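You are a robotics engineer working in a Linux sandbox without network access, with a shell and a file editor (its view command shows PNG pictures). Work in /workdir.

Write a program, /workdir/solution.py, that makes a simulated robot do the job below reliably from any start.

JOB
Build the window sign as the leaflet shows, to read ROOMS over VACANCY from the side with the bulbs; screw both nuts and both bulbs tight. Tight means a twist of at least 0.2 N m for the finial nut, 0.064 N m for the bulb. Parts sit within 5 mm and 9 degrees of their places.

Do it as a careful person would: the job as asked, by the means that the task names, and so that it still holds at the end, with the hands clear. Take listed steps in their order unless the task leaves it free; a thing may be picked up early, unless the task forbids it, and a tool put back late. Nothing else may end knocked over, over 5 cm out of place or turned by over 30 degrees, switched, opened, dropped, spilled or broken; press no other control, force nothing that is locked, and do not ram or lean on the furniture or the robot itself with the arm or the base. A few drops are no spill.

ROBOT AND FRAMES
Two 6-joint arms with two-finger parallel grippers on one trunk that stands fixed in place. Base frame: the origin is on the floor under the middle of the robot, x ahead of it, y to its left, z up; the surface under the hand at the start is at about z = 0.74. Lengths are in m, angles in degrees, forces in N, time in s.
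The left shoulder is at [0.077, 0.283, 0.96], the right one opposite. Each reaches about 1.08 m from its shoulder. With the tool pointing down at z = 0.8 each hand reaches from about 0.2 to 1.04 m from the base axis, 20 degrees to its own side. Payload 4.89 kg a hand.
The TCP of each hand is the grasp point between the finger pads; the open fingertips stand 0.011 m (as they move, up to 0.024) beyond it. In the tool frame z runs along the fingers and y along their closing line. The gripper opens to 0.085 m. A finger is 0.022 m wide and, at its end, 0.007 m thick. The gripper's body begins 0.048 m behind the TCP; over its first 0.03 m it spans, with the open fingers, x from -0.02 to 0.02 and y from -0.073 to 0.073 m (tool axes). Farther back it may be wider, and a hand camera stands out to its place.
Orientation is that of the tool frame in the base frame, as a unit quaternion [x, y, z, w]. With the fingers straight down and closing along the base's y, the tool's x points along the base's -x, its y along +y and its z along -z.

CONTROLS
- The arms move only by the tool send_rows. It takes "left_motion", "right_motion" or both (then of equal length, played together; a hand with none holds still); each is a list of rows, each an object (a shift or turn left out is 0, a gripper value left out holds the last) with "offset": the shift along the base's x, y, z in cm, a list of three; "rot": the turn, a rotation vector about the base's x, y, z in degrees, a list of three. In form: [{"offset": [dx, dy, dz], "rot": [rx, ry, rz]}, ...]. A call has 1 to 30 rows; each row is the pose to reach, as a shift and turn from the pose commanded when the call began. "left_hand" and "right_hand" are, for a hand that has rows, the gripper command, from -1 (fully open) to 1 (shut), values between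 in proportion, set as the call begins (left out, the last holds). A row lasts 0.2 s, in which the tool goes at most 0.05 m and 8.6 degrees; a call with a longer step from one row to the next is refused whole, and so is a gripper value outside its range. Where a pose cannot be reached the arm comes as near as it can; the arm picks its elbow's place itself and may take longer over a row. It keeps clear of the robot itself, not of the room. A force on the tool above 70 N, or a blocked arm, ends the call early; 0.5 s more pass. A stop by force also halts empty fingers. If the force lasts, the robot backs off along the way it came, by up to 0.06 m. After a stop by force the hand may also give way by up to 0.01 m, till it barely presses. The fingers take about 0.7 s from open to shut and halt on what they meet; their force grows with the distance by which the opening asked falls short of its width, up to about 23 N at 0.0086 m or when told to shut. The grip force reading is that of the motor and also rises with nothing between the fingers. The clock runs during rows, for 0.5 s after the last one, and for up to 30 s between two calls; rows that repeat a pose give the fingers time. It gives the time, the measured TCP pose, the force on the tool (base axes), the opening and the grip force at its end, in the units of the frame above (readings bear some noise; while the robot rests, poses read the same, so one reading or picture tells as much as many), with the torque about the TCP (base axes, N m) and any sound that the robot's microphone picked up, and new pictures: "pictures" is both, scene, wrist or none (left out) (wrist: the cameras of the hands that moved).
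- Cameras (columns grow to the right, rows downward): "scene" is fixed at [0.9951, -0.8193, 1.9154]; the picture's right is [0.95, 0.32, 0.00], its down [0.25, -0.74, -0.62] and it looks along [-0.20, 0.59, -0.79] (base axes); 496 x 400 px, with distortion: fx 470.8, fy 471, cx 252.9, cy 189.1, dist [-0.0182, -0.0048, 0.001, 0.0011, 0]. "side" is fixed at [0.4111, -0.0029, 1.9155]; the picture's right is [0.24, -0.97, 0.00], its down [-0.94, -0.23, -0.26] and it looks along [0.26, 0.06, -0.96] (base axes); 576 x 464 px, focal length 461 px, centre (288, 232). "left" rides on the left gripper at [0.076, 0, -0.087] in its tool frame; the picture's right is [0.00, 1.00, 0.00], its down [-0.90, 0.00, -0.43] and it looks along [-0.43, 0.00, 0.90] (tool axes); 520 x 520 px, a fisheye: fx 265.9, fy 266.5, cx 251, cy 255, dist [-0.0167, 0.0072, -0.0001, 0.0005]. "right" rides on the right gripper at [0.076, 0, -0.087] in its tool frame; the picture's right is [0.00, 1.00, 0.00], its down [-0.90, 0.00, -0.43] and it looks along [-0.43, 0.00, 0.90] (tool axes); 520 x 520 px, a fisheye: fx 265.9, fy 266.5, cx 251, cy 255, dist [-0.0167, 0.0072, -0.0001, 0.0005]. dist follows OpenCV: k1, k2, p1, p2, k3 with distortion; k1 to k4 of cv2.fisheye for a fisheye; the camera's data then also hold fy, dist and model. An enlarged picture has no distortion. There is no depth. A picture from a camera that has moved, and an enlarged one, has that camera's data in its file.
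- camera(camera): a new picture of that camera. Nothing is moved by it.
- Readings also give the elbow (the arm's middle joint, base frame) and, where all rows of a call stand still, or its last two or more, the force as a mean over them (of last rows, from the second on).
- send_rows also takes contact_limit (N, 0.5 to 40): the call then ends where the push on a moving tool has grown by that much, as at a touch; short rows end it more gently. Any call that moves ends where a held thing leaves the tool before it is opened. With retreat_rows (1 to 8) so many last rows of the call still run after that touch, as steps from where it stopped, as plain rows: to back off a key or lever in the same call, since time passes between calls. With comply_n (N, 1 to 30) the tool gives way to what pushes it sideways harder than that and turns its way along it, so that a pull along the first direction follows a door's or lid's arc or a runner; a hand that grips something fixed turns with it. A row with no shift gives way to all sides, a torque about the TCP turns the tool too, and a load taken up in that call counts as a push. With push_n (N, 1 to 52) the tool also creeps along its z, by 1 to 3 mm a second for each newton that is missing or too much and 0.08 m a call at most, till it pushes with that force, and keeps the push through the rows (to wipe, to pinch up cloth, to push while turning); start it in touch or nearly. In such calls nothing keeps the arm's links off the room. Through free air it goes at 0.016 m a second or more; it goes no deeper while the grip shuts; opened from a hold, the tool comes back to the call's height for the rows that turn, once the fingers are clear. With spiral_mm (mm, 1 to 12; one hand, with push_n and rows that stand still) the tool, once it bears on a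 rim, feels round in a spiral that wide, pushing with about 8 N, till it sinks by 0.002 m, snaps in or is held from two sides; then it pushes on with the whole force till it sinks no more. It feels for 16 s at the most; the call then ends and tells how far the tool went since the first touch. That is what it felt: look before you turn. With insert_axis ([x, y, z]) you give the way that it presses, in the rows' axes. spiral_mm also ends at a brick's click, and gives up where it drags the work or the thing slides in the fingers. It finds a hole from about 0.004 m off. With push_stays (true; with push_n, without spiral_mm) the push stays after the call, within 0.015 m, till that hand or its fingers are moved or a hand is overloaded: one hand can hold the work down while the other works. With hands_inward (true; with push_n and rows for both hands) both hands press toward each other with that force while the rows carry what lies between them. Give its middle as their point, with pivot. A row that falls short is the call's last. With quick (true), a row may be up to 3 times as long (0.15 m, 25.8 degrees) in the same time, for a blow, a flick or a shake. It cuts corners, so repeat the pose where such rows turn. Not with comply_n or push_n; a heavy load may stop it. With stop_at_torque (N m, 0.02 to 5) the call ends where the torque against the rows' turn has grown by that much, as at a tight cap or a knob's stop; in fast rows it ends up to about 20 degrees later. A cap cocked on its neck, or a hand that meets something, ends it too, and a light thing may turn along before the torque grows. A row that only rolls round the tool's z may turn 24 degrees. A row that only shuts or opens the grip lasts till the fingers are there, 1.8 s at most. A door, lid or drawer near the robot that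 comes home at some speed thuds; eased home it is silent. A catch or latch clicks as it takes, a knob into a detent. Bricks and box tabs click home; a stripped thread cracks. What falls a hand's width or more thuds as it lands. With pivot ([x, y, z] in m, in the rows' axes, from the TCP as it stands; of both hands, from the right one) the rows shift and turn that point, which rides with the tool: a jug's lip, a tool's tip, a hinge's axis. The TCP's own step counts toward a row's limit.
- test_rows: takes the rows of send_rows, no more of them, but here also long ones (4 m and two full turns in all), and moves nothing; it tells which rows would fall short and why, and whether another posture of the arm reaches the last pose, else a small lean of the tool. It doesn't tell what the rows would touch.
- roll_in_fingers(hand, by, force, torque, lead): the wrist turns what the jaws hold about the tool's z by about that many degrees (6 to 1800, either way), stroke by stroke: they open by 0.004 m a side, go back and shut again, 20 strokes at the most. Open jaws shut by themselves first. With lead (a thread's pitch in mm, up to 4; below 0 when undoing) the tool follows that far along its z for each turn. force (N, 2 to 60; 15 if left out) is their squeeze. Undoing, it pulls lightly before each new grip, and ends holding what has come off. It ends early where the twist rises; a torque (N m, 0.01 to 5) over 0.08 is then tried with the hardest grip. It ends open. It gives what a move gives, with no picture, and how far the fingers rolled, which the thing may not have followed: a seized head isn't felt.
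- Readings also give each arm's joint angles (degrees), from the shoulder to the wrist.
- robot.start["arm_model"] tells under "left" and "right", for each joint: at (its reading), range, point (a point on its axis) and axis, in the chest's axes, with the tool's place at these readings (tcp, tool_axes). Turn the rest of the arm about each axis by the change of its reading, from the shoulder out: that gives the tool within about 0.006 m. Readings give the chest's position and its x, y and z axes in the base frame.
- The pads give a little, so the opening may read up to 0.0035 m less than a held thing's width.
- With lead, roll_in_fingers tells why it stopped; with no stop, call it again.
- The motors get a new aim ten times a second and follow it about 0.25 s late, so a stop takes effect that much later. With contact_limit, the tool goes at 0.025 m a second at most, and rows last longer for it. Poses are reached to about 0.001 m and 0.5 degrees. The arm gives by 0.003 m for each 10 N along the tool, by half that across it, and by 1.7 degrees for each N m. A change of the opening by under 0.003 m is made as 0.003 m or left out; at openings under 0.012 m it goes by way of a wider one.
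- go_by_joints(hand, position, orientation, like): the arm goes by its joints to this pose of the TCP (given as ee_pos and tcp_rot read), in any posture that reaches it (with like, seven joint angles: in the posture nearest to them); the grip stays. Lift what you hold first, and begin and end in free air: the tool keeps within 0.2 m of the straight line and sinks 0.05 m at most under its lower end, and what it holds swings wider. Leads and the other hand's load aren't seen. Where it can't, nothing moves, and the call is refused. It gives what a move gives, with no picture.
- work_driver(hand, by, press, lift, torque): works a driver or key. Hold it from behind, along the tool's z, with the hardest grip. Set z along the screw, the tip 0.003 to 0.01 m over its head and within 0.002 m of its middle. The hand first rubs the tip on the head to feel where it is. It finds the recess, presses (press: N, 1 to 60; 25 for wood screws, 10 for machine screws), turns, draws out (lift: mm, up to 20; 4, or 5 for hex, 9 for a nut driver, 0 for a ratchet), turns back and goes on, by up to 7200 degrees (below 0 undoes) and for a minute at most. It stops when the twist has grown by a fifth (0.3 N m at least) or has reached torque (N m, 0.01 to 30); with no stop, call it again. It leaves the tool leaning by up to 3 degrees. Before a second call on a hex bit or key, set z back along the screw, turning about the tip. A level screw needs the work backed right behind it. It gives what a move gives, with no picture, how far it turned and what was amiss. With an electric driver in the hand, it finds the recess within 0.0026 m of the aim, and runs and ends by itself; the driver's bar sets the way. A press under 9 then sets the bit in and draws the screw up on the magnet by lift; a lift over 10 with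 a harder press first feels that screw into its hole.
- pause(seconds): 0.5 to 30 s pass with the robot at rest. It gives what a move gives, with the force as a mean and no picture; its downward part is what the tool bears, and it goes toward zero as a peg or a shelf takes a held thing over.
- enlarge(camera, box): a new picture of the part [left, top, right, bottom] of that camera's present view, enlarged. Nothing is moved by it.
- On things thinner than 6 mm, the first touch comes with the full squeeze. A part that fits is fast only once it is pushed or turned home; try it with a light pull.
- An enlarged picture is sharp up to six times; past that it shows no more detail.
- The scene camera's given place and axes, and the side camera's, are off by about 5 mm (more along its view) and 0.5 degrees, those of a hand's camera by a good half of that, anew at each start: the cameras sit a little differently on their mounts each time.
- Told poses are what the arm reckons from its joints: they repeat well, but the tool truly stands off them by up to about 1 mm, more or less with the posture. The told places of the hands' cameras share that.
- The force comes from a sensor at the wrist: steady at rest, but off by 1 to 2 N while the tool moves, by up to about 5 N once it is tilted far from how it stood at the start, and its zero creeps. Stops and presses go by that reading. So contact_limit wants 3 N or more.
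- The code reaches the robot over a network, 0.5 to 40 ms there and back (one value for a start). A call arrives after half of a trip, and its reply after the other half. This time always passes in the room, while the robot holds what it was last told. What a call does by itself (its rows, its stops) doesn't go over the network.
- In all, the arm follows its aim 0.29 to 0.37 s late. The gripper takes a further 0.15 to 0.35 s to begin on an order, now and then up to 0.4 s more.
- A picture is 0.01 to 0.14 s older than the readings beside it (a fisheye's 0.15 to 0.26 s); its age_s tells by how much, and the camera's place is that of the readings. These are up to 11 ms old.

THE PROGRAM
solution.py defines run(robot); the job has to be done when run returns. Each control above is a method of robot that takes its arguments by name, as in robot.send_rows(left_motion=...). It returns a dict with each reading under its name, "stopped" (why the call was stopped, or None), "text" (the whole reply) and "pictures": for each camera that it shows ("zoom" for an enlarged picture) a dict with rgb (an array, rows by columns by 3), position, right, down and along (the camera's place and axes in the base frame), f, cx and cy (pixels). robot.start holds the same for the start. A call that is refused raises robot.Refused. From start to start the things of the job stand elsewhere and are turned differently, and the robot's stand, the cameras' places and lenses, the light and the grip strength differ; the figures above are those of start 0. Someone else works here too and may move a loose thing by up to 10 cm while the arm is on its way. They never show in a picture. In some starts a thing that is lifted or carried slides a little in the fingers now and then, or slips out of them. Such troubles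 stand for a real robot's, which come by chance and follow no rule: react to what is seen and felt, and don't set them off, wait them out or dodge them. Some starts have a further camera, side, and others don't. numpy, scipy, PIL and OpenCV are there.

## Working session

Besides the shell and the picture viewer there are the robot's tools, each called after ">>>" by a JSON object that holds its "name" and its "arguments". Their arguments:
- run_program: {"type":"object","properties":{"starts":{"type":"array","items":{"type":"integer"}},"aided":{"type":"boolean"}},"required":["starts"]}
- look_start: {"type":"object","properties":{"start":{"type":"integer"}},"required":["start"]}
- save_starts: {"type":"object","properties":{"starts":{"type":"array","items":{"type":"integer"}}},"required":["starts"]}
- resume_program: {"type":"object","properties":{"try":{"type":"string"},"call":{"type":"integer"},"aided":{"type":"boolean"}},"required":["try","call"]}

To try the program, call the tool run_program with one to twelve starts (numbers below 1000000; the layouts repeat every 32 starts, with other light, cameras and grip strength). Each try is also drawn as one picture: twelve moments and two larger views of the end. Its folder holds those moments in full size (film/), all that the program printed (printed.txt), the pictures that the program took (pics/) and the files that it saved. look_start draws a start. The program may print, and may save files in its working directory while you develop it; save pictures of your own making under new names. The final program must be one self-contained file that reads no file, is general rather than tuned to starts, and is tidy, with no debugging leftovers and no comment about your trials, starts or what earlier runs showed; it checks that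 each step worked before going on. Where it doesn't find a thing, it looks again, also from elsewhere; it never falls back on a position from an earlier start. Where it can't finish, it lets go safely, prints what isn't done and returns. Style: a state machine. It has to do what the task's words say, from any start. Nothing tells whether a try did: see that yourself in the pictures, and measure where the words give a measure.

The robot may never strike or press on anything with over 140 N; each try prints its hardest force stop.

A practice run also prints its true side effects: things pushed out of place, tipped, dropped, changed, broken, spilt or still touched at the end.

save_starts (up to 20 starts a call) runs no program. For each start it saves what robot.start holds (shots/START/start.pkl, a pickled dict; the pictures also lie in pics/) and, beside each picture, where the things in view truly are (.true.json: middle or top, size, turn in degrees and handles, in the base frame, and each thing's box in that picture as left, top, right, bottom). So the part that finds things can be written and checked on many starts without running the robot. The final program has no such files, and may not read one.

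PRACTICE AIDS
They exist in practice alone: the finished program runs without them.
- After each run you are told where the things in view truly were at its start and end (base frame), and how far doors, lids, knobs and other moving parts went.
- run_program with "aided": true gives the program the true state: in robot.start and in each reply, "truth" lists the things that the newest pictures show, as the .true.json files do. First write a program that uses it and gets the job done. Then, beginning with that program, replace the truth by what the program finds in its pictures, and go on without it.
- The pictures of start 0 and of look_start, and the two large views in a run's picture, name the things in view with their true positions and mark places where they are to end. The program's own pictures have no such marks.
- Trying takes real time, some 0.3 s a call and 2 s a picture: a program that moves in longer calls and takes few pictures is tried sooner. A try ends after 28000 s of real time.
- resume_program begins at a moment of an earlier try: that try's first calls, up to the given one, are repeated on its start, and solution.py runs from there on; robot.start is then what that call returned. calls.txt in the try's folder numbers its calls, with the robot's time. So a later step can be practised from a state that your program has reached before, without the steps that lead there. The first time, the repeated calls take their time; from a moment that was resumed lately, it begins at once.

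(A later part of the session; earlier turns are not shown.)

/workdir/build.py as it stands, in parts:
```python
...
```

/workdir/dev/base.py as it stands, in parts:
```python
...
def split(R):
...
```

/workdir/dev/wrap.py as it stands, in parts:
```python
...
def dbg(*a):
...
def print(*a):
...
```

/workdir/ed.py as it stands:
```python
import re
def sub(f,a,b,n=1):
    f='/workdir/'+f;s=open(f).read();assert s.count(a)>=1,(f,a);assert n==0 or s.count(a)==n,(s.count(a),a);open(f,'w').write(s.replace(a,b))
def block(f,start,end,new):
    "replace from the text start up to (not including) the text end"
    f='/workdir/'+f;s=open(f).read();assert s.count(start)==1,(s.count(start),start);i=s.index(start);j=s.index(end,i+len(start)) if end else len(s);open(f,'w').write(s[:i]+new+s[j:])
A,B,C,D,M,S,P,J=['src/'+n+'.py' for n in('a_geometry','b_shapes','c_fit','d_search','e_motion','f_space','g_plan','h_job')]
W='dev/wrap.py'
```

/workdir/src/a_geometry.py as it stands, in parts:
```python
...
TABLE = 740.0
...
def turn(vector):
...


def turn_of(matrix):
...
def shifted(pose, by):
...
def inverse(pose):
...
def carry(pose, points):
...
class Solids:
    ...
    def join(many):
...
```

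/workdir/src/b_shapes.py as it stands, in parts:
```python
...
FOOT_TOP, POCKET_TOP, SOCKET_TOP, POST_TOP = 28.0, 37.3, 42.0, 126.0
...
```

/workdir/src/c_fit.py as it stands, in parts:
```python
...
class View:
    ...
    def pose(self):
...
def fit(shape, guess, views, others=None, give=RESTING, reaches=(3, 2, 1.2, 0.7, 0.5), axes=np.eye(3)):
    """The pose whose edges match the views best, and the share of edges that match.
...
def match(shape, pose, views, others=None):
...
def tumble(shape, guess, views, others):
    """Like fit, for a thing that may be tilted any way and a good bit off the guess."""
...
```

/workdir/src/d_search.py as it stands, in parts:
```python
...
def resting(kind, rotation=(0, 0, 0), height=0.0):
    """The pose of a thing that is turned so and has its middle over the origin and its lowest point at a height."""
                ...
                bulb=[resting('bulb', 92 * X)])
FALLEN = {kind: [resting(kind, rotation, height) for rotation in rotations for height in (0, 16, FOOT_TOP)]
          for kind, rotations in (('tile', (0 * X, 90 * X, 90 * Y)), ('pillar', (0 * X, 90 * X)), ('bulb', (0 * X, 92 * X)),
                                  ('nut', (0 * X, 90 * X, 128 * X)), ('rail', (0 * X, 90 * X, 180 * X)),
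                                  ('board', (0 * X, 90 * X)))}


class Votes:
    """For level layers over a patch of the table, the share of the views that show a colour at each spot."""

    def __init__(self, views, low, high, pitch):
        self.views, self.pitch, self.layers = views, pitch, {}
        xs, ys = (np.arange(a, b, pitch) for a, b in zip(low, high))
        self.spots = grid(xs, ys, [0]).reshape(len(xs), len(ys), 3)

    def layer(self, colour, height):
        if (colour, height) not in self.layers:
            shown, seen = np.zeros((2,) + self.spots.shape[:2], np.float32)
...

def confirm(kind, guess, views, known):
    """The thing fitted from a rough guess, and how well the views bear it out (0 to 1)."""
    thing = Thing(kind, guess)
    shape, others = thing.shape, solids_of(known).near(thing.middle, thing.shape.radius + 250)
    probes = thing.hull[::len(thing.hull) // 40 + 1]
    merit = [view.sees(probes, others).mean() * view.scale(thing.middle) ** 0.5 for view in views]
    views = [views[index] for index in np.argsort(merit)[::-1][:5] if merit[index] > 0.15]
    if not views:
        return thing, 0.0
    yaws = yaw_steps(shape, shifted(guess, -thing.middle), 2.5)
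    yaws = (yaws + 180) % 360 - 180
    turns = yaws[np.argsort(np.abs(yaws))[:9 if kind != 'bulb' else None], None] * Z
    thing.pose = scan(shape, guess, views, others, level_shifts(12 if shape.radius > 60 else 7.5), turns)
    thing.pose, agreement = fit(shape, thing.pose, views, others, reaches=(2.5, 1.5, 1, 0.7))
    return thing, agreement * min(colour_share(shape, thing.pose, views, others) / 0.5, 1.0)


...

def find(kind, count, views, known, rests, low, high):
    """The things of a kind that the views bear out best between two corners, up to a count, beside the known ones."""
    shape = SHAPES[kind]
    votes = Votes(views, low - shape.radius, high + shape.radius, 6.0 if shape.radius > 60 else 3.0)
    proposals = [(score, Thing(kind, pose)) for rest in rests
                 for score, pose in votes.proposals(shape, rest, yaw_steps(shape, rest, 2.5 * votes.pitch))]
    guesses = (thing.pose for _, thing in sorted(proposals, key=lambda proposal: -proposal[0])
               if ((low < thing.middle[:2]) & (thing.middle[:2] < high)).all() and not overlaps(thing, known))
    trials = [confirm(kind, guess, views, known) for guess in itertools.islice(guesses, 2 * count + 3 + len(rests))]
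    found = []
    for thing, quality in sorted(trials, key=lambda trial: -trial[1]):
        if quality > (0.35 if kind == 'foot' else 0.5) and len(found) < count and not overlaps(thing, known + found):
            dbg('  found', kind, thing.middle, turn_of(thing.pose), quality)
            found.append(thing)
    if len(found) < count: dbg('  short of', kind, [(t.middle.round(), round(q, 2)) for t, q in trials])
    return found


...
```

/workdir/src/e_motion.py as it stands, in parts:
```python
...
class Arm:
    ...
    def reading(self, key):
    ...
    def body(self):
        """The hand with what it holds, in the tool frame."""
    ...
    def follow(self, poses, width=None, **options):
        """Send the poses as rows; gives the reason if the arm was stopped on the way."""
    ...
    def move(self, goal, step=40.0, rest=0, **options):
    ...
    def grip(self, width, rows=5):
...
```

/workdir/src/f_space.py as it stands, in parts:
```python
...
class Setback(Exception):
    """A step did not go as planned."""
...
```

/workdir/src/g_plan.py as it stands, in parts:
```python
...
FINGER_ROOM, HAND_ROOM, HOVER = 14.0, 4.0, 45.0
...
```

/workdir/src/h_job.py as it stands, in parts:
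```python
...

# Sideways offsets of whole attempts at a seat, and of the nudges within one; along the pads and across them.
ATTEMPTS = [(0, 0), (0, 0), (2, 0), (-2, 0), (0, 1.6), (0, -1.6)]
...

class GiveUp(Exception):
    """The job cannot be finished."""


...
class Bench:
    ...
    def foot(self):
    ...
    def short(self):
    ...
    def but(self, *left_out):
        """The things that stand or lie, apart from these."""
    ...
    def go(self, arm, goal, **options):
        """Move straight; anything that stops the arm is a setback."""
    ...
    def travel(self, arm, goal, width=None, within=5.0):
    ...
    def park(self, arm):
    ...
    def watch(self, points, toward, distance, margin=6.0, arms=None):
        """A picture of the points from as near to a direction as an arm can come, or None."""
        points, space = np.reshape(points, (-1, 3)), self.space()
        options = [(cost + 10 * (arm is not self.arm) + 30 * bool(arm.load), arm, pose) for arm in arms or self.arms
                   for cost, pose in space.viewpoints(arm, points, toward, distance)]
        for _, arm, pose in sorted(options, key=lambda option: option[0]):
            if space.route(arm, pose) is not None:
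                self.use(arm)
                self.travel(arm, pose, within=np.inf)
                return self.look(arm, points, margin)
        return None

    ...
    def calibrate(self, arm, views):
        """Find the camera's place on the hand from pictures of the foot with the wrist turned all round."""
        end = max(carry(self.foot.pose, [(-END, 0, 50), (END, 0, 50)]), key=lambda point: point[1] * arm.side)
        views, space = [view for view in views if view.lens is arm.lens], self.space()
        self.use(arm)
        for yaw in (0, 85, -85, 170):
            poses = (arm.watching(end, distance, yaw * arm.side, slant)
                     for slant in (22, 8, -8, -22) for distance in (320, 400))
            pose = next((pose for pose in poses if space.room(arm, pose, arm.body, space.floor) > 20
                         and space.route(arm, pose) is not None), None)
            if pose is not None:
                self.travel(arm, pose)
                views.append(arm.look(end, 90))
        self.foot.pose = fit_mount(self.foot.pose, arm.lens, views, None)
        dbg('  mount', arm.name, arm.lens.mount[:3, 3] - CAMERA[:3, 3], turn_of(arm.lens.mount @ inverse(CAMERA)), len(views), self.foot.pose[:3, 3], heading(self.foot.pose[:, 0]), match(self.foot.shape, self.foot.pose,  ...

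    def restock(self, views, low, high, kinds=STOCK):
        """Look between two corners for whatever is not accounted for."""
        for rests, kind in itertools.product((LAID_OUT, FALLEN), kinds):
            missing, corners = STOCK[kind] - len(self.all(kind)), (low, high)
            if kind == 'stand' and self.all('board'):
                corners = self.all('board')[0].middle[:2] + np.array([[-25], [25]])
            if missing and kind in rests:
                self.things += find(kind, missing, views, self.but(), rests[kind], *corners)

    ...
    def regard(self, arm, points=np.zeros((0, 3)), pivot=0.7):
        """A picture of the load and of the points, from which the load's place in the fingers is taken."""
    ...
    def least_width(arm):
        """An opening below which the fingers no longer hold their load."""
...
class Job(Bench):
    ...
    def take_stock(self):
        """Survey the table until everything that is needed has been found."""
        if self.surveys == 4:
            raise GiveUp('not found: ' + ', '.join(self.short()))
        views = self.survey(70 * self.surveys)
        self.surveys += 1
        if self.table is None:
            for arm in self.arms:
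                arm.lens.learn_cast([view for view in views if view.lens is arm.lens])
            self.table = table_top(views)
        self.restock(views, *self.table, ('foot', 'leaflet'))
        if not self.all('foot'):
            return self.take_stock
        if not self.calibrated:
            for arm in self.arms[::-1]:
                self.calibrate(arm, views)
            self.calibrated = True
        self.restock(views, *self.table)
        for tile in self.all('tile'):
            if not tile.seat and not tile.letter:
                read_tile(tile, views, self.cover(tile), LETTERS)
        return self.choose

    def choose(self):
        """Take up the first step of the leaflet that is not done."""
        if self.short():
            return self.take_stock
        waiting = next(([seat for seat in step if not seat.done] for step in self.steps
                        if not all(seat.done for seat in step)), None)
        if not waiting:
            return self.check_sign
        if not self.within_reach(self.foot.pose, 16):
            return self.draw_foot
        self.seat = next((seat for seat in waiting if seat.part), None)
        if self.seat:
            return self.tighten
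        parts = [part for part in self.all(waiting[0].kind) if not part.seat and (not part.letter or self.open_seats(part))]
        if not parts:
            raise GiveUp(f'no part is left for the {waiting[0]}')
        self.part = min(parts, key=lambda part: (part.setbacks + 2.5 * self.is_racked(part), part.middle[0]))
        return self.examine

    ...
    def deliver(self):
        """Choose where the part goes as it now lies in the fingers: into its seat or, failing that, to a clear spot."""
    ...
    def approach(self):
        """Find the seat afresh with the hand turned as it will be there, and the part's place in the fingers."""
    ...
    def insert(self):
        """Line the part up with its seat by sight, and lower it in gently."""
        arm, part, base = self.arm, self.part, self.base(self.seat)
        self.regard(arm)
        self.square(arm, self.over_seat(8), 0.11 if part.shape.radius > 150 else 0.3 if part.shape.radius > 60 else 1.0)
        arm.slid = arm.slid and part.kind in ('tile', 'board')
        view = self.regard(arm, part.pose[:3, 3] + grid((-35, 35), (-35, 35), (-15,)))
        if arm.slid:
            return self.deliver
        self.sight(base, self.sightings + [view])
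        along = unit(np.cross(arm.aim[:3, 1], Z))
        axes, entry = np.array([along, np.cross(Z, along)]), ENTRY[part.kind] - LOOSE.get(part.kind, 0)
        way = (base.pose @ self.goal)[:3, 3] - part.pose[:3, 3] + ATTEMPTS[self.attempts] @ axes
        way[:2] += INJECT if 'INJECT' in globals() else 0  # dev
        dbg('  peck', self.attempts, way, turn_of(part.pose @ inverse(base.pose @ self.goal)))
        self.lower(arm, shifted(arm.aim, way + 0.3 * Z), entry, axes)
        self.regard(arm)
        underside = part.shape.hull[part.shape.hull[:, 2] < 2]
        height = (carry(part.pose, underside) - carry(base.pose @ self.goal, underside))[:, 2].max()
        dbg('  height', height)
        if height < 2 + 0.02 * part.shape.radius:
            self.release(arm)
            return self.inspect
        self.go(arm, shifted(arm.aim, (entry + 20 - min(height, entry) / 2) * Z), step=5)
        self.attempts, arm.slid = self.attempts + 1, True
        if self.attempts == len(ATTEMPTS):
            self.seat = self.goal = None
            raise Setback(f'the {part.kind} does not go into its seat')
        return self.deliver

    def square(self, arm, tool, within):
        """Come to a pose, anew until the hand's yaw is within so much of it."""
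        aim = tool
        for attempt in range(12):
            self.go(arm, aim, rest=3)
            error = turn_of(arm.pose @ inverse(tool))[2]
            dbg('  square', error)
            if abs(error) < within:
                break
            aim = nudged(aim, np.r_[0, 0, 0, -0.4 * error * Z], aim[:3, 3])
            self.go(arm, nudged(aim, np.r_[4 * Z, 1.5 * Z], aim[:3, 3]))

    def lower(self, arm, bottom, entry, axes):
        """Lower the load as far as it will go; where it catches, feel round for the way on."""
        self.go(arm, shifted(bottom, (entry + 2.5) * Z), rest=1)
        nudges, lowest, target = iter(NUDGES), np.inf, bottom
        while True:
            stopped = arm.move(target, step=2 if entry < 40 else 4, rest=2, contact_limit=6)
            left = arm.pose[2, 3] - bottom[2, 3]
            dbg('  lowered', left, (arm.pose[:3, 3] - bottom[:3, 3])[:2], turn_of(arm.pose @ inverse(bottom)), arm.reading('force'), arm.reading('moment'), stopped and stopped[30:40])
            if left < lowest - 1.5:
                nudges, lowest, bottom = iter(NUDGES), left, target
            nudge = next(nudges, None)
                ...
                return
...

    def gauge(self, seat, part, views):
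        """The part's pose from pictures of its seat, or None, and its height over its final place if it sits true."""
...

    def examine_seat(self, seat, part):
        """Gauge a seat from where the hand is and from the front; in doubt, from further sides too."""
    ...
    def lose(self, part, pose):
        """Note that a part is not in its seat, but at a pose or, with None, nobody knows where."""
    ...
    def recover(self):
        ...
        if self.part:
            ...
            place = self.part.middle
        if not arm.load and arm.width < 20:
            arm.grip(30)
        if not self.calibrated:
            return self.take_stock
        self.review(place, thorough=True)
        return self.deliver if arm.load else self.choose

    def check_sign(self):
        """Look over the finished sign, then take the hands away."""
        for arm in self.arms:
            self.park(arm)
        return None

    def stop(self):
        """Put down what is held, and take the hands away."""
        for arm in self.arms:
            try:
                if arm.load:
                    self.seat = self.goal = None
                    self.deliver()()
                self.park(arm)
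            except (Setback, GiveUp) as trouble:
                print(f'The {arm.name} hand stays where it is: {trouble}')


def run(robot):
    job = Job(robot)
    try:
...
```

```bash
cd /workdir && grep -v -e regard -e TRUE -e sight runs/022_start33/log.txt | cut -c1-170
```

```text
INJECT (-0.80,0)
  vantage [120 200 80]
  square 0.08
  peck 0 [-0.44 -0.45 -38.84] [-0.12 -0.18 0.15]
     start [-0.2 0.49 38.67] aim [0.44 0.45 38.54] [-0.16 -0.11 0.08] [0.1 0.3 -1.4] [-0.04 -0.01 0.02]
axes [0.02 -1 0 1 0.02 -0]
     entry [0.1 0.59 34.07] aim [0 0 34.5] [-0.16 -0.11 0.25] [-0.3 -0.2 -2] [0.03 -0.06 0.01]
     low [0.2 0.19 10.27] aim [0.2 0.19 10.27] [0.57 -0.02 0.08] [0.5 0.1 0.9] [0.33 -0.04 0.02]
time_s: 1057.4
left_ee_pos: [0.7535, 0.0775, 0.8776]
left_tcp_rot: [0.699, 0.715, 0.003, -0.003]
left_force: [0.5, 0.1, 0.9]
left_moment: [0.33, -0.04, 0.02]
left_gripper_width: 0.0321
left_grasp_force: 41.2
left_joint angles: [16.4, 44.5, 0.0, 67.0, 111.3, 90.5, -72.3]
left_elbow: [0.3441, 0.3291, 
     rest [0.2 0.29 10.37] aim [0.2 0.19 10.27] [0.48 0.06 0.08] [0.5 0.1 0.7] [0.29 -0.01 0.01]
     lift [0.2 0.49 12.87] aim [0.2 0.19 13.27] [-0.08 -0.03 0.08] [-0.1 0 -2] [0.01 -0.04 0.01]
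     side(0, 0) [0.2 0.49 12.87] aim [0.2 0.19 13.27] [-0.08 -0.03 0.08] [0.3 0.1 -2.3] [0 0.03 0]
     low [0.2 0.39 10.07] aim [0.2 0.39 10.07] [0.4 -0.02 0.08] [0.7 -1.2 0.5] [0.43 0 0]
     lift [0.2 0.39 12.97] aim [0.2 0.39 13.07] [-0.08 -0.03 0.08] [0.4 0.2 -1.4] [-0.02 0.03 0]
     side(1, 0) [0.2 0.39 12.97] aim [1.2 0.39 13.07] [-0.08 -0.03 0.08] [0.3 0.2 -1.9] [-0.01 0.01 0]
     low [0.3 0.49 10.07] aim [0.3 0.49 10.07] [0.48 0.06 0.08] [0.1 0.1 0.9] [0.23 0.02 0.03]
     lift [0.3 0.49 12.67] aim [0.3 0.49 13.07] [-0.08 -0.03 0.08] [-0.1 -0.1 -1.5] [0.01 -0.02 0]
     side(-1, 0) [0.3 0.49 12.67] aim [-0.7 0.49 13.07] [-0.08 -0.03 0.08] [0 0 -1.4] [0 -0.02 0]
     low [0.2 0.39 10.17] aim [0.2 0.39 10.17] [0.41 -0.19 0.08] [0.8 -0.6 0.7] [0.09 0.02 0.05]
     lift [0.3 0.59 12.67] aim [0.2 0.39 13.17] [-0.24 -0.03 0.08] [0.6 -0.4 -2.1] [0.07 0.06 0]
     side(0, 1) [-0 0.79 13.17] aim [0.2 1.39 13.17] [-0.24 -0.19 0.08] [2.1 -1.6 -2.8] [0.04 -0.06 0]
     low [0.3 0.79 11.87] aim [0.3 0.79 11.87] [-0.08 -0.03 0.08] [0.2 -0.9 -1.8] [0.02 -0.1 0.06]
     lift [0.2 0.89 13.37] aim [0.3 0.79 14.87] [-0.16 -0.11 0.08] [2.1 -3.4 -4] [0.16 -0.11 0]
     side(0, -1) [0.3 0.99 14.87] aim [0.3 -0.21 14.87] [-0.24 -0.03 0.08] [0.3 -0.5 -2] [0.06 0.03 -0.01]
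     low [0.1 0.59 10.27] aim [0.1 0.59 10.27] [0.24 -0.19 0.08] [0.9 0 0.4] [-0.01 0.05 0]
  height 13.86
INJECT (0,-1.00)
  vantage [120 200 80]
  square -0.05
  peck 0 [0.44 -1.07 -38.79] [0.15 0.07 -0.01]
     start [-0.83 0.7 38.47] aim [-0.44 1.07 38.49] [-0.27 -0.01 -0.05] [0.2 0.4 -1] [-0.04 0.01 0.02]
axes [0.02 -1 0 1 0.02 -0]
     entry [-0.23 -0 34.47] aim [0 0 34.5] [-0.27 -0.01 -0.05] [0.3 -0.4 -1.7] [0.07 0.02 0.01]
     low [0.17 0.5 30.37] aim [0.17 0.5 30.37] [-0.36 0.07 -0.21] [-0.1 1.1 -1.9] [0.13 0.01 -0.06]
time_s: 1092.8
left_ee_pos: [0.7543, 0.0778, 0.8978]
left_tcp_rot: [0.7, 0.714, -0.015, 0.014]
left_force: [-0.1, 1.1, -1.9]
left_moment: [0.13, 0.01, -0.06]
left_gripper_width: 0.0321
left_grasp_force: 41.6
left_joint angles: [15.5, 42.9, 0.0, 66.9, 110.4, 87.7, -73.2]
left_elbow: [0.337, 0.336, 1.
     rest [-0.73 0.3 30.87] aim [0.17 0.5 30.37] [-0.2 0.07 0.03] [0.9 1.4 -1.7] [0.16 0.01 0.1]
     lift [-0.43 0.3 34.07] aim [0.17 0.5 33.37] [-0.36 0.07 -0.21] [0.2 0.2 -1.8] [-0.01 0 -0.02]
     side(0, 0) [-0.33 0.4 33.87] aim [0.17 0.5 33.37] [-0.36 0.07 -0.21] [0.2 0.2 -1.7] [-0.01 0.01 -0.02]
     low [-0.03 0.7 19.67] aim [-0.03 0.7 19.67] [-0.52 0.06 -0.21] [0.1 0.2 0.9] [0 -0.03 0]
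     lift [-0.03 0.4 22.17] aim [-0.03 0.7 22.67] [-0.03 0.07 -0.21] [-0.7 3.3 -2.4] [0.09 0 -0.03]
     side(1, 0) [0.27 0.4 22.37] aim [0.97 0.7 22.67] [-0.11 0.15 -0.21] [-0.9 3.1 -2.1] [0.14 0.04 -0.05]
     low [0.97 0.8 19.77] aim [0.97 0.8 19.77] [-0.52 0.06 -0.21] [0.4 0.8 -0.1] [-0.09 -0.02 0.01]
     lift [0.67 0.5 22.27] aim [0.97 0.8 22.77] [-0.2 0.23 -0.13] [-0.7 2.7 -2.1] [0.1 0.05 -0.04]
     side(-1, 0) [-0.03 0.5 22.67] aim [-0.03 0.8 22.77] [-0.19 0.07 -0.05] [1.1 2.2 -2.2] [0.06 0.05 -0.02]
     low [-0.43 0.6 19.67] aim [-0.43 0.6 19.67] [-0.36 0.07 -0.13] [0.2 0.9 0] [0.01 -0.03 0.01]
     lift [-0.13 0.5 21.67] aim [-0.43 0.6 22.67] [-0.36 0.07 -0.21] [0.4 3.3 -2.8] [0.02 0.08 -0.02]
     side(0, 1) [-0.03 0.5 22.17] aim [-0.43 1.6 22.67] [-0.36 0.07 -0.21] [0.6 0.3 -2.1] [0.03 0.07 -0.01]
     low [-0.23 0.9 -0.33] aim [-0.43 1.6 0] [-0.36 0.07 -0.21] [0.4 0.6 -1] [-0.14 0.02 0.02]
  height 0.11
INJECT (0,1.30)
  vantage [120 200 80]
  square -0.09
  peck 0 [-0.14 1.15 -38.75] [0.13 0.09 -0.01]
     start [0.2 -1.63 38.6] aim [0.14 -1.15 38.45] [0.12 0.08 -0.09] [0.8 -0.2 -0.9] [0.03 0.09 0.01]
axes [0.02 -1 0 1 0.02 -0]
     entry [-0.1 -0.83 34.7] aim [0 0 34.5] [0.12 0.08 -0.09] [0.4 0.1 -1.1] [0 0.02 0.01]
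     low [0.4 -0.93 -0.1] aim [0 0 0] [0.12 0.08 -0.09] [0.6 -0.2 -1.1] [0.03 0.07 0.01]
time_s: 1130.2
left_ee_pos: [0.7543, 0.0786, 0.868]
left_tcp_rot: [0.699, 0.714, -0.015, 0.014]
left_force: [0.6, -0.2, -1.1]
left_mean force: [0.66, 0.02, -1.48]
left_moment: [0.03, 0.07, 0.01]
left_gripper_width: 0.0321
left_grasp_force: 40.7
left_joint angles: [15.5, 44.4, 0.0, 68.8, 113.8, 87.7,
  height 1.08
!! done (rail,left nut,right nut,board)
```

```bash
cd /workdir && cat > /tmp/x.py <<'EOF'
def EXPERIMENT(job,state):
    global INJECT
    class Again(Exception): pass
    def release(arm): 
        job.go(arm,shifted(arm.aim,60*Z),step=6);raise Again
    job.release=release
    def lower(arm,bottom,entry,axes):
        z0=bottom[2,3]
        def say(t): dbg('    ',t,arm.pose[:3,3]-bottom[:3,3],turn_of(arm.pose@inverse(bottom)),arm.reading('force'),arm.reading('moment'))
        job.go(arm, shifted(bottom, (entry + 2.5) * Z), rest=1);say('entry')
        for k in range(5):
            arm.move(shifted(arm.aim,(z0-arm.aim[2,3])*Z), step=2, rest=2, contact_limit=6);say('low')
            if arm.pose[2,3]-z0<1.5: return
            if METHOD=='rub':
                at=arm.aim;z=arm.pose[2,3]
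                for r in (1.3,2.3):
                    for half in (0,1):
                        arm.follow([shifted(at,(r*np.cos(a),r*np.sin(a),-1.7)) for a in np.pi*(half+np.arange(5)/4)]);say(f'rub{r}')
                        if arm.pose[2,3]<z-1.1: break
                    if arm.pose[2,3]<z-1.1: break
                arm.follow([shifted(arm.aim,(arm.pose[:3,3]-arm.aim[:3,3])*(1,1,0))]);say('ease')
            else:
                t=arm.readings['time_s']
                arm.follow([arm.aim]*2,push_n=8,spiral_mm=3);say('spiral');dbg(arm.readings['time_s']-t,arm.readings['text'].split('\n')[-2:],arm.readings['stopped'])
    job.lower=lower
    global METHOD
    for METHOD in ('rub','spiral'):
      for INJECT in [(-1.0,0),(0,-1.3),(1.6,1.0),(-1.3,-1)]:
        dbg('INJECT',INJECT,METHOD);job.attempts=0
        try: job.deliver();job.approach();job.insert()
        except Again: pass
EOF
python - <<'EOF'
from ed import *
sub(J,"""        self.travel(arm, pose)
        self.regard(arm)
        if arm.slid and""","""        self.travel(arm, pose, within=np.inf)
        self.regard(arm)
        if arm.slid and""")
EOF
python build.py dev 019_start33 444 -x /tmp/x.py
```

```text
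(no output)
```

>>> {"name": "resume_program", "arguments": {"try": "019_start33", "call": 444}}

```text
start 33: the program ran to its end; ended at 1241 s after 131 calls; force stops 0; side effects: sign rail is still touched; picture: runs/023_start33/film.png
truly, at the start (base frame, m): sign foot middle [0.735, 0.077, 0.803], turned -89.0 degrees; letter v tile middle [0.858, 0.446, 0.772], turned 94.0 degrees; letter a tile middle [0.912, 0.205, 0.772], turned -165.0 degrees; letter c tile middle [0.763, 0.54, 0.772], turned -171.0 degrees; letter a tile middle [0.686, 0.373, 0.772], turned -175.0 degrees; letter n tile middle [0.555, 0.302, 0.772], turned -110.0 degrees; letter c tile middle [0.506, 0.093, 0.772], turned -66.0 degrees; letter y tile middle [0.913, 0.481, 0.772], turned -78.0 degrees; top rail middle [0.603, 0.013, 0.75], turned -80.0 degrees; rooms board middle [0.885, -0.224, 0.786], turned -116.0 degrees; pillar middle [0.533, -0.344, 0.773], turned -147.0 degrees; pillar middle [0.702, -0.229, 0.773], turned -152.0 degrees; finial nut middle [0.537, -0.22, 0.754], turned 28.0 degrees; bulb middle [0.86, -0.412, 0.752], turned 91.0 degrees; finial nut middle [0.58, -0.295, 0.754], turned -173.0 degrees; bulb middle [0.789, -0.313, 0.752], turned 41.0 degrees
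truly, at the end (base frame, m): sign foot middle [0.734, 0.077, 0.803], turned -89.0 degrees; letter v tile middle [0.751, 0.211, 0.8], turned -89.0 degrees; letter a tile middle [0.753, 0.078, 0.8], turned -89.0 degrees; letter c tile middle [0.753, 0.122, 0.8], turned -89.0 degrees; letter a tile middle [0.752, 0.167, 0.8], turned -89.0 degrees; letter n tile middle [0.754, 0.033, 0.8], turned -89.0 degrees; letter c tile middle [0.755, -0.013, 0.8], turned -89.0 degrees; letter y tile middle [0.757, -0.058, 0.8], turned -89.0 degrees; top rail middle [0.754, 0.076, 0.905], turned -89.0 degrees; rooms board middle [0.885, -0.224, 0.786], turned -116.0 degrees; pillar middle [0.759, -0.105, 0.801], turned -76.0 degrees; pillar middle [0.751, 0.259, 0.801], turned -158.0 degrees; finial nut middle [0.537, -0.22, 0.754], turned 28.0 degrees; bulb middle [0.698, 0.258, 0.794], turned -170.0 degrees; finial nut middle [0.58, -0.295, 0.754], turned -173.0 degrees; bulb middle [0.706, -0.106, 0.794], turned -153.0 degrees
[575] done ['rail', 'left nut', 'right nut', 'board']
real 133 calls 575 pics 172
```

```bash
cd /workdir && grep -v -e TRUE -e square runs/023_start33/log.txt | awk '!/regard/ || /regard/ && ($3+0>0.5 || $3+0<-0.5 || $6+0>0.7|| $6+0<-0.7)' | cut -c1-330
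```

```text
INJECT (-1.00,0) rub
  vantage [120 200 80]
  sight foot [-0.44 -0.11 -0.04] 0.03 0.75
  sight foot [0.16 -0.01 -0] 0.05 0.79
  peck 0 [-0.77 -0.8 -39.06] [-0.08 -0.06 -0.1]
     entry [-0.07 0.62 34.5] [-0.09 -0 -0.21] [0.2 -0.2 -1.7] [0.03 0.01 0.01]
     low [0.13 0.22 19.3] [0.16 -0.24 -0.05] [0.8 0 0.2] [0.05 -0.01 0.05]
     rub1.3 [0.53 1.62 17.2] [0.16 -0.24 -0.05] [6.1 1.3 -2.2] [0.08 -0.1 -0.01]
     ease [0.63 1.62 17.6] [-0.01 0.08 0.03] [0.8 0 -1.5] [-0.02 -0.01 -0.04]
     low [0.83 1.62 -0.4] [0.08 0.16 0.03] [0.6 -0.1 -1.4] [0.02 0.08 0.02]
  height 0.15
INJECT (0,-1.30) rub
  vantage [120 200 80]
  sight foot [-0.19 0.14 -0.01] -0.01 0.73
  sight foot [0.15 0.01 0.02] 0.04 0.77
  peck 0 [0.76 -1.68 -38.92] [-0.55 0.31 0.03]
     entry [-0.56 0.35 34.48] [-0.55 0.32 -0.12] [0.1 -0.4 -1.4] [0.06 0 0]
     low [-0.16 1.25 22.68] [-0.22 0.33 0.04] [-0.5 0.9 -1.9] [-0.02 -0.05 0.01]
     rub1.3 [-1.06 1.15 20.98] [-0.22 0.17 -0.12] [1.8 1 -1.7] [0.13 -0.04 -0.01]
     ease [-1.06 1.15 20.98] [-0.22 0.17 -0.12] [2.1 1.4 -2.1] [0.08 -0.03 -0.03]
     low [-0.96 0.95 19.18] [0.02 0.09 -0.12] [0.2 0.8 0.2] [0.07 -0.04 0]
     rub1.3 [-0.96 0.95 19.18] [0.02 0.09 -0.12] [4.8 1.6 1.9] [0.21 -0.18 -0.02]
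     rub1.3 [-0.26 0.95 19.28] [-0.06 0.49 0.04] [-2.3 1.8 3.6] [0.15 0 -0.01]
     rub2.3 [-0.96 2.25 17.48] [-0.22 0 -0.04] [8.3 3 -1.1] [-0.04 -0.2 -0.04]
     ease [-0.76 1.35 17.58] [-0.14 0.25 -0.12] [2.6 0.6 -1.2] [0.06 -0.05 0]
     low [-0.66 1.35 0.18] [-0.14 0.41 -0.12] [-0.3 -0.1 -1.4] [0.02 -0.06 0.03]
  height 0.80
INJECT (1.60,1.00) rub
  vantage [120 200 80]
  sight foot [0.21 0.22 -0.06] -0.03 0.73
  sight foot [-0.08 -0.01 -0.05] -0.02 0.78
  peck 0 [1.64 1.36 -39.09] [-0.14 0.23 0.11]
     entry [-0.19 -0.26 34.42] [-0.08 0.17 0.15] [0.1 -1.2 -1.6] [0.17 -0.02 0.01]
     low [-0.39 -0.86 19.32] [0.08 0.17 0.15] [0.2 -0.2 0.6] [0.14 0.03 -0.01]
     rub1.3 [-1.19 -0.36 19.42] [-0.08 0.01 -0.01] [1.2 0.3 2.2] [-0.09 -0.06 0.01]
     rub1.3 [-0.29 -1.76 17.32] [-0.33 0.41 0.15] [-4.3 -1.7 -0.9] [-0.03 0.19 0.02]
     ease [-0.49 -1.56 17.62] [-0.4 0.17 0.15] [-0.7 0.1 -1.4] [0 0.03 -0.04]
     low [-0.89 -1.56 0.52] [-0.32 0.09 0.15] [0.3 -0.2 -1.9] [0.04 0.02 0.02]
  height 1.41
INJECT (-1.30,-1) rub
  vantage [120 200 80]
  sight foot [-0.18 -0.52 -0.05] -0.03 0.75
  sight foot [0.04 0.01 -0] 0.01 0.79
  peck 0 [-1.26 -1.4 -38.79] [-0.2 0.09 0.06]
     entry [0.47 -0.3 34.36] [-0.15 0.1 0.02] [0.7 -0.1 -1.4] [0.03 0.06 0.02]
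     low [0.57 -0.2 31.26] [0.09 -0.14 0.02] [0.8 -0.2 0.9] [0.1 0.07 0.04]
     rub1.3 [0.47 1.5 29.26] [-0.31 -0.55 -0.14] [7.7 2.7 -1.7] [0 -0.06 -0.05]
     ease [0.37 2.5 29.76] [-0.47 -0.06 -0.14] [1.4 -0.2 -1.5] [0.06 0.07 -0.09]
     low [-0.33 2.3 25.36] [-1.2 0.01 -0.3] [1.1 0.6 0.8] [-0.31 0.08 -0.01]
     rub1.3 [0.67 3.1 23.26] [-0.47 -0.23 0.02] [5.9 1.1 -2.5] [-0.01 -0.04 -0.01]
     ease [0.77 3.1 23.66] [-0.56 0.02 0.02] [1.1 -0.2 -1.4] [0.01 0.06 -0.01]
     low [0.67 2.9 19.36] [0.09 -0.14 0.02] [0.4 0.5 1] [-0.03 0.01 0]
     rub1.3 [0.67 3.1 17.46] [-0.56 0.02 0.02] [3.2 0.6 -0.3] [-0.02 -0.02 -0.03]
     ease [0.77 3 17.16] [-0.72 0.18 0.02] [0.8 -0.2 -0.7] [0.06 -0.04 -0.15]
     low [1.07 2.6 9.46] [-0.88 0.01 -0.14] [0.3 -0.2 0.8] [-0.24 0 0.02]
     rub1.3 [0.67 2.6 7.66] [-0.23 -0.14 0.02] [5.4 -1.6 -0.3] [0.06 -0.01 0.08]
     ease [0.67 2.5 7.26] [-0.07 0.02 0.02] [0.9 -1.2 -0.3] [0.16 0 0.09]
     low [0.97 2.5 0.86] [0.25 0.02 -0.14] [0.8 -1.2 1.4] [0.43 0.03 0.03]
  height 1.06
INJECT (-1.00,0) spiral
  vantage [120 200 80]
  sight foot [0.05 0.18 -0.01] -0.00 0.75
  sight foot [0.04 0.01 0] 0.01 0.78
  peck 0 [-0.78 -0.46 -38.75] [0.42 0.05 0.14]
     entry [-0.4 -0.03 34.39] [0.46 0.11 0.14] [0.1 -0.6 -1.5] [0.08 -0.02 0.02]
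     low [-0.5 0.17 25.19] [1.03 -0.13 0.3] [0.1 -0.8 0.1] [0.22 0.01 0]
     spiral [0.9 0.97 -1.01] [-2.86 -0.33 0.3] [0.5 -0.2 0.9] [0.04 0.06 0.05]
4.70 (chest axes: [[1.0, 0.0, 0.0], [0.0, 1.0, 0.0], [0.0, 0.0, 1.0]],stopped in row 2 (left hand): it sank and bears again, or is held from two sides; the commanded pose is now the measured one) stopped in row 2 (left hand): it sank and bears again, or is held from two sides; the commanded pose is now the measured one
     low [0.9 1.07 -0.51] [-2.86 -0.33 0.3] [0.5 -0.5 -1.7] [0.08 0.05 0.02]
  regard [-0.98 -0 -0.46] [0.04 2.72 0.03] 0.79 0.97 32.10
  height 1.32
INJECT (0,-1.30) spiral
  vantage [80 200 40]
  sight foot [-0.03 0.11 -0.01] 0.00 0.86
  sight foot [0.13 0.02 0.02] 0.03 0.89
  peck 0 [-0.7 -2.42 -38.55] [0.31 0.08 0.14]
     entry [0.49 0.24 34.73] [0.25 0.12 0.09] [0.2 -0.5 -1.5] [0.09 0.02 0]
     low [0.79 1.14 19.63] [0.17 0.04 0.01] [0.1 1 -1.6] [0.05 0.02 0]
     spiral [1.39 1.14 -0.77] [0 0.2 0.09] [0.3 0.5 0.9] [0 -0.02 0.03]
6.10 (chest axes: [[1.0, -0.0001, 0.0001], [0.0001, 1.0, 0.0], [-0.0001, 0.0, 1.0]],stopped in row 2 (left hand): it sank and bears again, or is held from two sides; the commanded pose is now the measured one) stopped in row 2 (left hand): it sank and bears again, or is held from two sides; the commanded pose is now the measured
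     low [1.39 1.14 -0.27] [0.01 0.2 0.01] [0.3 0 -1.8] [0.01 0.02 0.02]
  height 0.36
INJECT (1.60,1.00) spiral
  vantage [80 200 40]
  sight foot [0 0.45 -0.02] 0.01 0.88
  sight foot [-0.04 -0 -0.02] -0.01 0.90
  peck 0 [1.19 -0.13 -38.67] [0.1 -0.17 0.11]
     entry [-0.03 0.36 33.73] [0.15 -0.25 -0.02] [0.4 -0.6 -1.2] [0.08 0.03 0.01]
     low [-0.23 -0.04 19.23] [0.07 -0.17 -0.02] [0 0 0.4] [-0.03 0.01 0]
     spiral [-0.93 -1.54 -0.87] [0.15 0.07 -0.03] [0.5 0.3 0.5] [0.05 0.03 -0.01]
4.80 (chest axes: [[1.0, 0.0, 0.0], [0.0, 1.0, 0.0], [0.0, 0.0, 1.0]],stopped in row 2 (left hand): it sank and bears again, or is held from two sides; the commanded pose is now the measured one) stopped in row 2 (left hand): it sank and bears again, or is held from two sides; the commanded pose is now the measured one
     low [-0.93 -1.64 -0.37] [0.15 0.07 -0.03] [0.2 -0.4 -1.8] [0.07 0.02 0]
  height 0.36
INJECT (-1.30,-1) spiral
  vantage [80 200 40]
  sight foot [-0.2 -0.65 -0.01] -0.00 0.86
  sight foot [0.03 0.02 0.01] 0.00 0.88
  peck 0 [-1.34 -1.06 -38.68] [0.02 0.03 0.1]
     entry [0.04 0.18 34.63] [0.02 0.09 -0.02] [0.4 -0.3 -1.8] [0.05 0.05 0]
     low [0.34 0.18 25.53] [0.59 -0.14 0.15] [0.1 -0.3 0.3] [0.11 -0.01 -0.01]
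     spiral [0.84 0.58 9.63] [-1.1 -0.56 0.08] [0.4 0.9 0.8] [-0.01 -0.03 -0.02]
5.70 (chest axes: [[1.0, 0.0, 0.0], [0.0, 1.0, 0.0], [0.0, 0.0, 1.0]],stopped in row 2 (left hand): it sank and bears again, or is held from two sides; the commanded pose is now the measured one) stopped in row 2 (left hand): it sank and bears again, or is held from two sides; the commanded pose is now the measured one
     low [0.84 0.58 9.53] [-1.1 -0.56 0.08] [0 -0.1 0.4] [0.02 -0.04 0.03]
     spiral [1.34 0.88 -1.07] [-3.62 -0.19 -0.02] [-0.1 -0.4 0.1] [0.01 -0.01 0]
3.90 (chest axes: [[1.0, -0.0001, 0.0001], [0.0001, 1.0, 0.0], [-0.0001, 0.0, 1.0]],stopped in row 2 (left hand): it sank and bears again, or is held from two sides; the commanded pose is now the measured one) stopped in row 2 (left hand): it sank and bears again, or is held from two sides; the commanded pose is now the measured
     low [1.44 0.88 -0.57] [-3.62 -0.35 -0.01] [-0.1 -0.5 -1.8] [0.06 -0.04 0]
  regard [0.59 -0.03 -0.27] [0.02 3.55 0.04] 0.62 0.96 32.10
  height 0.36
!! done (rail,left nut,right nut,board)
```

```bash
cd /workdir && python - <<'EOF'
from ed import *
block(J,"# Sideways offsets of whole attempts","\n\nclass GiveUp","""# Sideways offsets of the attempts at a seat, along the pads and across them.
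ATTEMPTS = [(0, 0), (0, 0), (2, 0), (-2, 0), (0, 2), (0, -2)]
""")
sub(J,"0.11 if part.shape.radius > 150 else 0.3 if part.shape.radius > 60 else 1.0)","np.degrees(0.65 / part.shape.radius))")
sub(J,"""        for attempt in range(12):
            self.go(arm, aim, rest=3)""","""        for _ in range(7):
            self.go(arm, aim, rest=3)""")
sub(J,"self.lower(arm, shifted(arm.aim, way + 0.3 * Z), entry, axes)","self.lower(arm, shifted(arm.aim, way + 0.3 * Z), entry)")
block(J,"    def lower(self, arm, bottom, entry, axes):","    def gauge(",'''    def lower(self, arm, bottom, entry):
        """Lower the load as far as it will go, feeling round for the way on wherever it catches."""
        self.go(arm, shifted(bottom, (entry + 2.5) * Z), rest=1)
        for _ in range(6):
            arm.move(shifted(arm.aim, (bottom - arm.aim)[2, 3] * Z), step=2 if entry < 40 else 4, rest=2, contact_limit=6)
            dbg('  lowered', arm.pose[2, 3] - bottom[2, 3], (arm.pose[:3, 3] - bottom[:3, 3])[:2], turn_of(arm.pose @ inverse(bottom)), arm.reading('force'), arm.reading('moment'))
            if arm.pose[2, 3] < bottom[2, 3] + 1.5 or arm.width < self.least_width(arm) or not self.feel(arm):
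                return

    @staticmethod
    def feel(arm):
        """Go round in small circles with a light push; tells whether the load sank."""
        start = arm.aim
        for radius, first in itertools.product((1.3, 2.3), (0, 180)):
            arm.follow([shifted(start, turn(bearing * Z) @ (radius, 0, -1.7)) for bearing in first + 45 * np.arange(5)])
            if arm.pose[2, 3] < start[2, 3] - 1.1:
                arm.move(shifted(arm.aim, (arm.pose - arm.aim)[:3, 3] * (1, 1, 0)))
                return True
        arm.move(start)
        return False

''')
sub(J,"""        if not arm.load and arm.width < 20:
            arm.grip(30)
""","""        if not arm.load and arm.width < 20:
            arm.grip(30)
        if carry(arm.pose, arm.body.corners)[:, 2].min() < TABLE + POST_TOP + 20:
            arm.move(shifted(arm.aim, HOVER * Z), step=5, contact_limit=12)
""")
block(J,"    def check_sign(self):","    def stop(self):",'''    def check_sign(self):
        """Look over the finished sign from both sides; only the board can still be put right."""
        front = self.foot.pose[:3, 1] * 0.7
        for end in (-1, 1):
            seats = [seat for seat in self.seats if (seat.pose[0, 3] > 0) == (end > 0)]
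            views = self.views(carry(self.foot.pose, (end * 100, 0, 80)), [Z - front, Z + front], 380, 125)
            for seat in seats:
                part = seat.part
                pose, height = self.gauge(seat, part, views)
                if height > 3:
                    pose, height = self.examine_seat(seat, part)
                if height > 3 and seat.kind == 'board':
                    self.lose(part, pose)
                    raise Setback('the board does not sit')
                seat.done = height <= 3
        for arm in self.arms:
            self.park(arm)
        return None

''')
sub(J,"""        if self.surveys == 4:
            raise GiveUp('not found: ' + ', '.join(self.short()))
""","""        if self.surveys == 4:
            raise GiveUp('not found: ' + ', '.join(self.short()))
""")
sub(J,"""        if self.short():
            return self.take_stock
        waiting""","""        if self.short():
            return self.take_stock
        self.surveys = 0
        waiting""")
# tumble as a second stage for fallen parts
sub(D,'''def confirm(kind, guess, views, known):
    """The thing fitted from a rough guess, and how well the views bear it out (0 to 1)."""''','''def confirm(kind, guess, views, known, askew=False):
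    """The thing fitted from a rough guess, and how well the views bear it out (0 to 1)."""''')
sub(D,'''    thing.pose, agreement = fit(shape, thing.pose, views, others, reaches=(2.5, 1.5, 1, 0.7))
''','''    thing.pose, agreement = (tumble(shape, thing.pose, views[:3], others) if askew else
                             fit(shape, thing.pose, views, others, reaches=(2.5, 1.5, 1, 0.7)))
''')
sub(D,'''def find(kind, count, views, known, rests, low, high):''','''def find(kind, count, views, known, rests, low, high, askew=False):''')
sub(D,'''    found = []
    for thing, quality in sorted(trials, key=lambda trial: -trial[1]):
''','''    trials.sort(key=lambda trial: -trial[1])
    if askew:
        trials += [confirm(kind, thing.pose, views, known, True) for thing, quality in trials[:3] if 0.1 < quality < 0.7]
    found = []
    for thing, quality in sorted(trials, key=lambda trial: -trial[1]):
''')
sub(J,"self.things += find(kind, missing, views, self.but(), rests[kind], *corners)","self.things += find(kind, missing, views, self.but(), rests[kind], *corners, rests is FALLEN)")
block(D,"FALLEN = {kind:","\n\nclass Votes",'''FALLEN = {kind: [resting(kind, rotation, height) for rotation in rotations for height in (0, 16, FOOT_TOP)]
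          for kind, rotations in (('tile', (0 * X, 90 * X, 90 * Y)), ('pillar', (0 * X, 90 * X)), ('bulb', (0 * X, 92 * X)),
                                  ('nut', (0 * X, 90 * X, 128 * X)), ('rail', (0 * X, 90 * X, 180 * X)),
                                  ('board', (0 * X, 90 * X)))}
''')
EOF
cat > sm.py <<'EOF'
# sm.py RUN... : anomalies of a run's log
import sys,glob,re
def nums(s): return [float(x) for x in re.findall(r'-?\d+\.?\d*',s)]
for r in sys.argv[1:]:
  for run in sorted(glob.glob(f'/workdir/runs/{r}*')):
    try: L=open(run+'/log.txt').read().splitlines()
    except Exception: print(run,'no log');continue
    print('==',run.split('/')[-1],[l for l in L if l[0]=='@'][-1]);st='';shown=None;low=0
    for l in L:
        if l[0]=='@': st=' '.join(w for w in l.split() if not re.match(r'[tr]\d',w));continue
        w=l.split();k=w[0];n=nums(l);bad=False
        if k=='TRUE' and n[3]>790: continue
        if k in('!!','SOUND','TRUE','short','shift','slid','note','glance'): bad='is built' not in l
        elif k=='gone': bad='gone ()' not in l
        elif k=='peck': bad=n[0]>0
        elif k=='lowered': bad=n[0]>1.5;l=' '.join(w[:2])
        elif k=='regard': bad=max(map(abs,n[:3]))>2.2 or max(map(abs,n[3:6]))>2 or n[7]<0.65
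        elif k=='refit': bad=max(map(abs,n[3:6]))>3 or n[9]<0.6
        elif k=='sight': bad=max(map(abs,n[:3]))>3 or n[4]<0.5
        elif k=='gauge': bad=n[-1]<0.55
        elif k=='mount': bad=n[-1]<0.75
        elif k=='plan': bad=w[2]=='None'
        elif k=='rolled': bad=not(950<n[0]<1200 or 1900<n[0]<2350)
        if bad: print('  ',st if st!=shown else '     "','|',l.strip()[:130]);shown=st
EOF
python build.py dev -h "job.setbacks>8"
```

```text
(no output)
```

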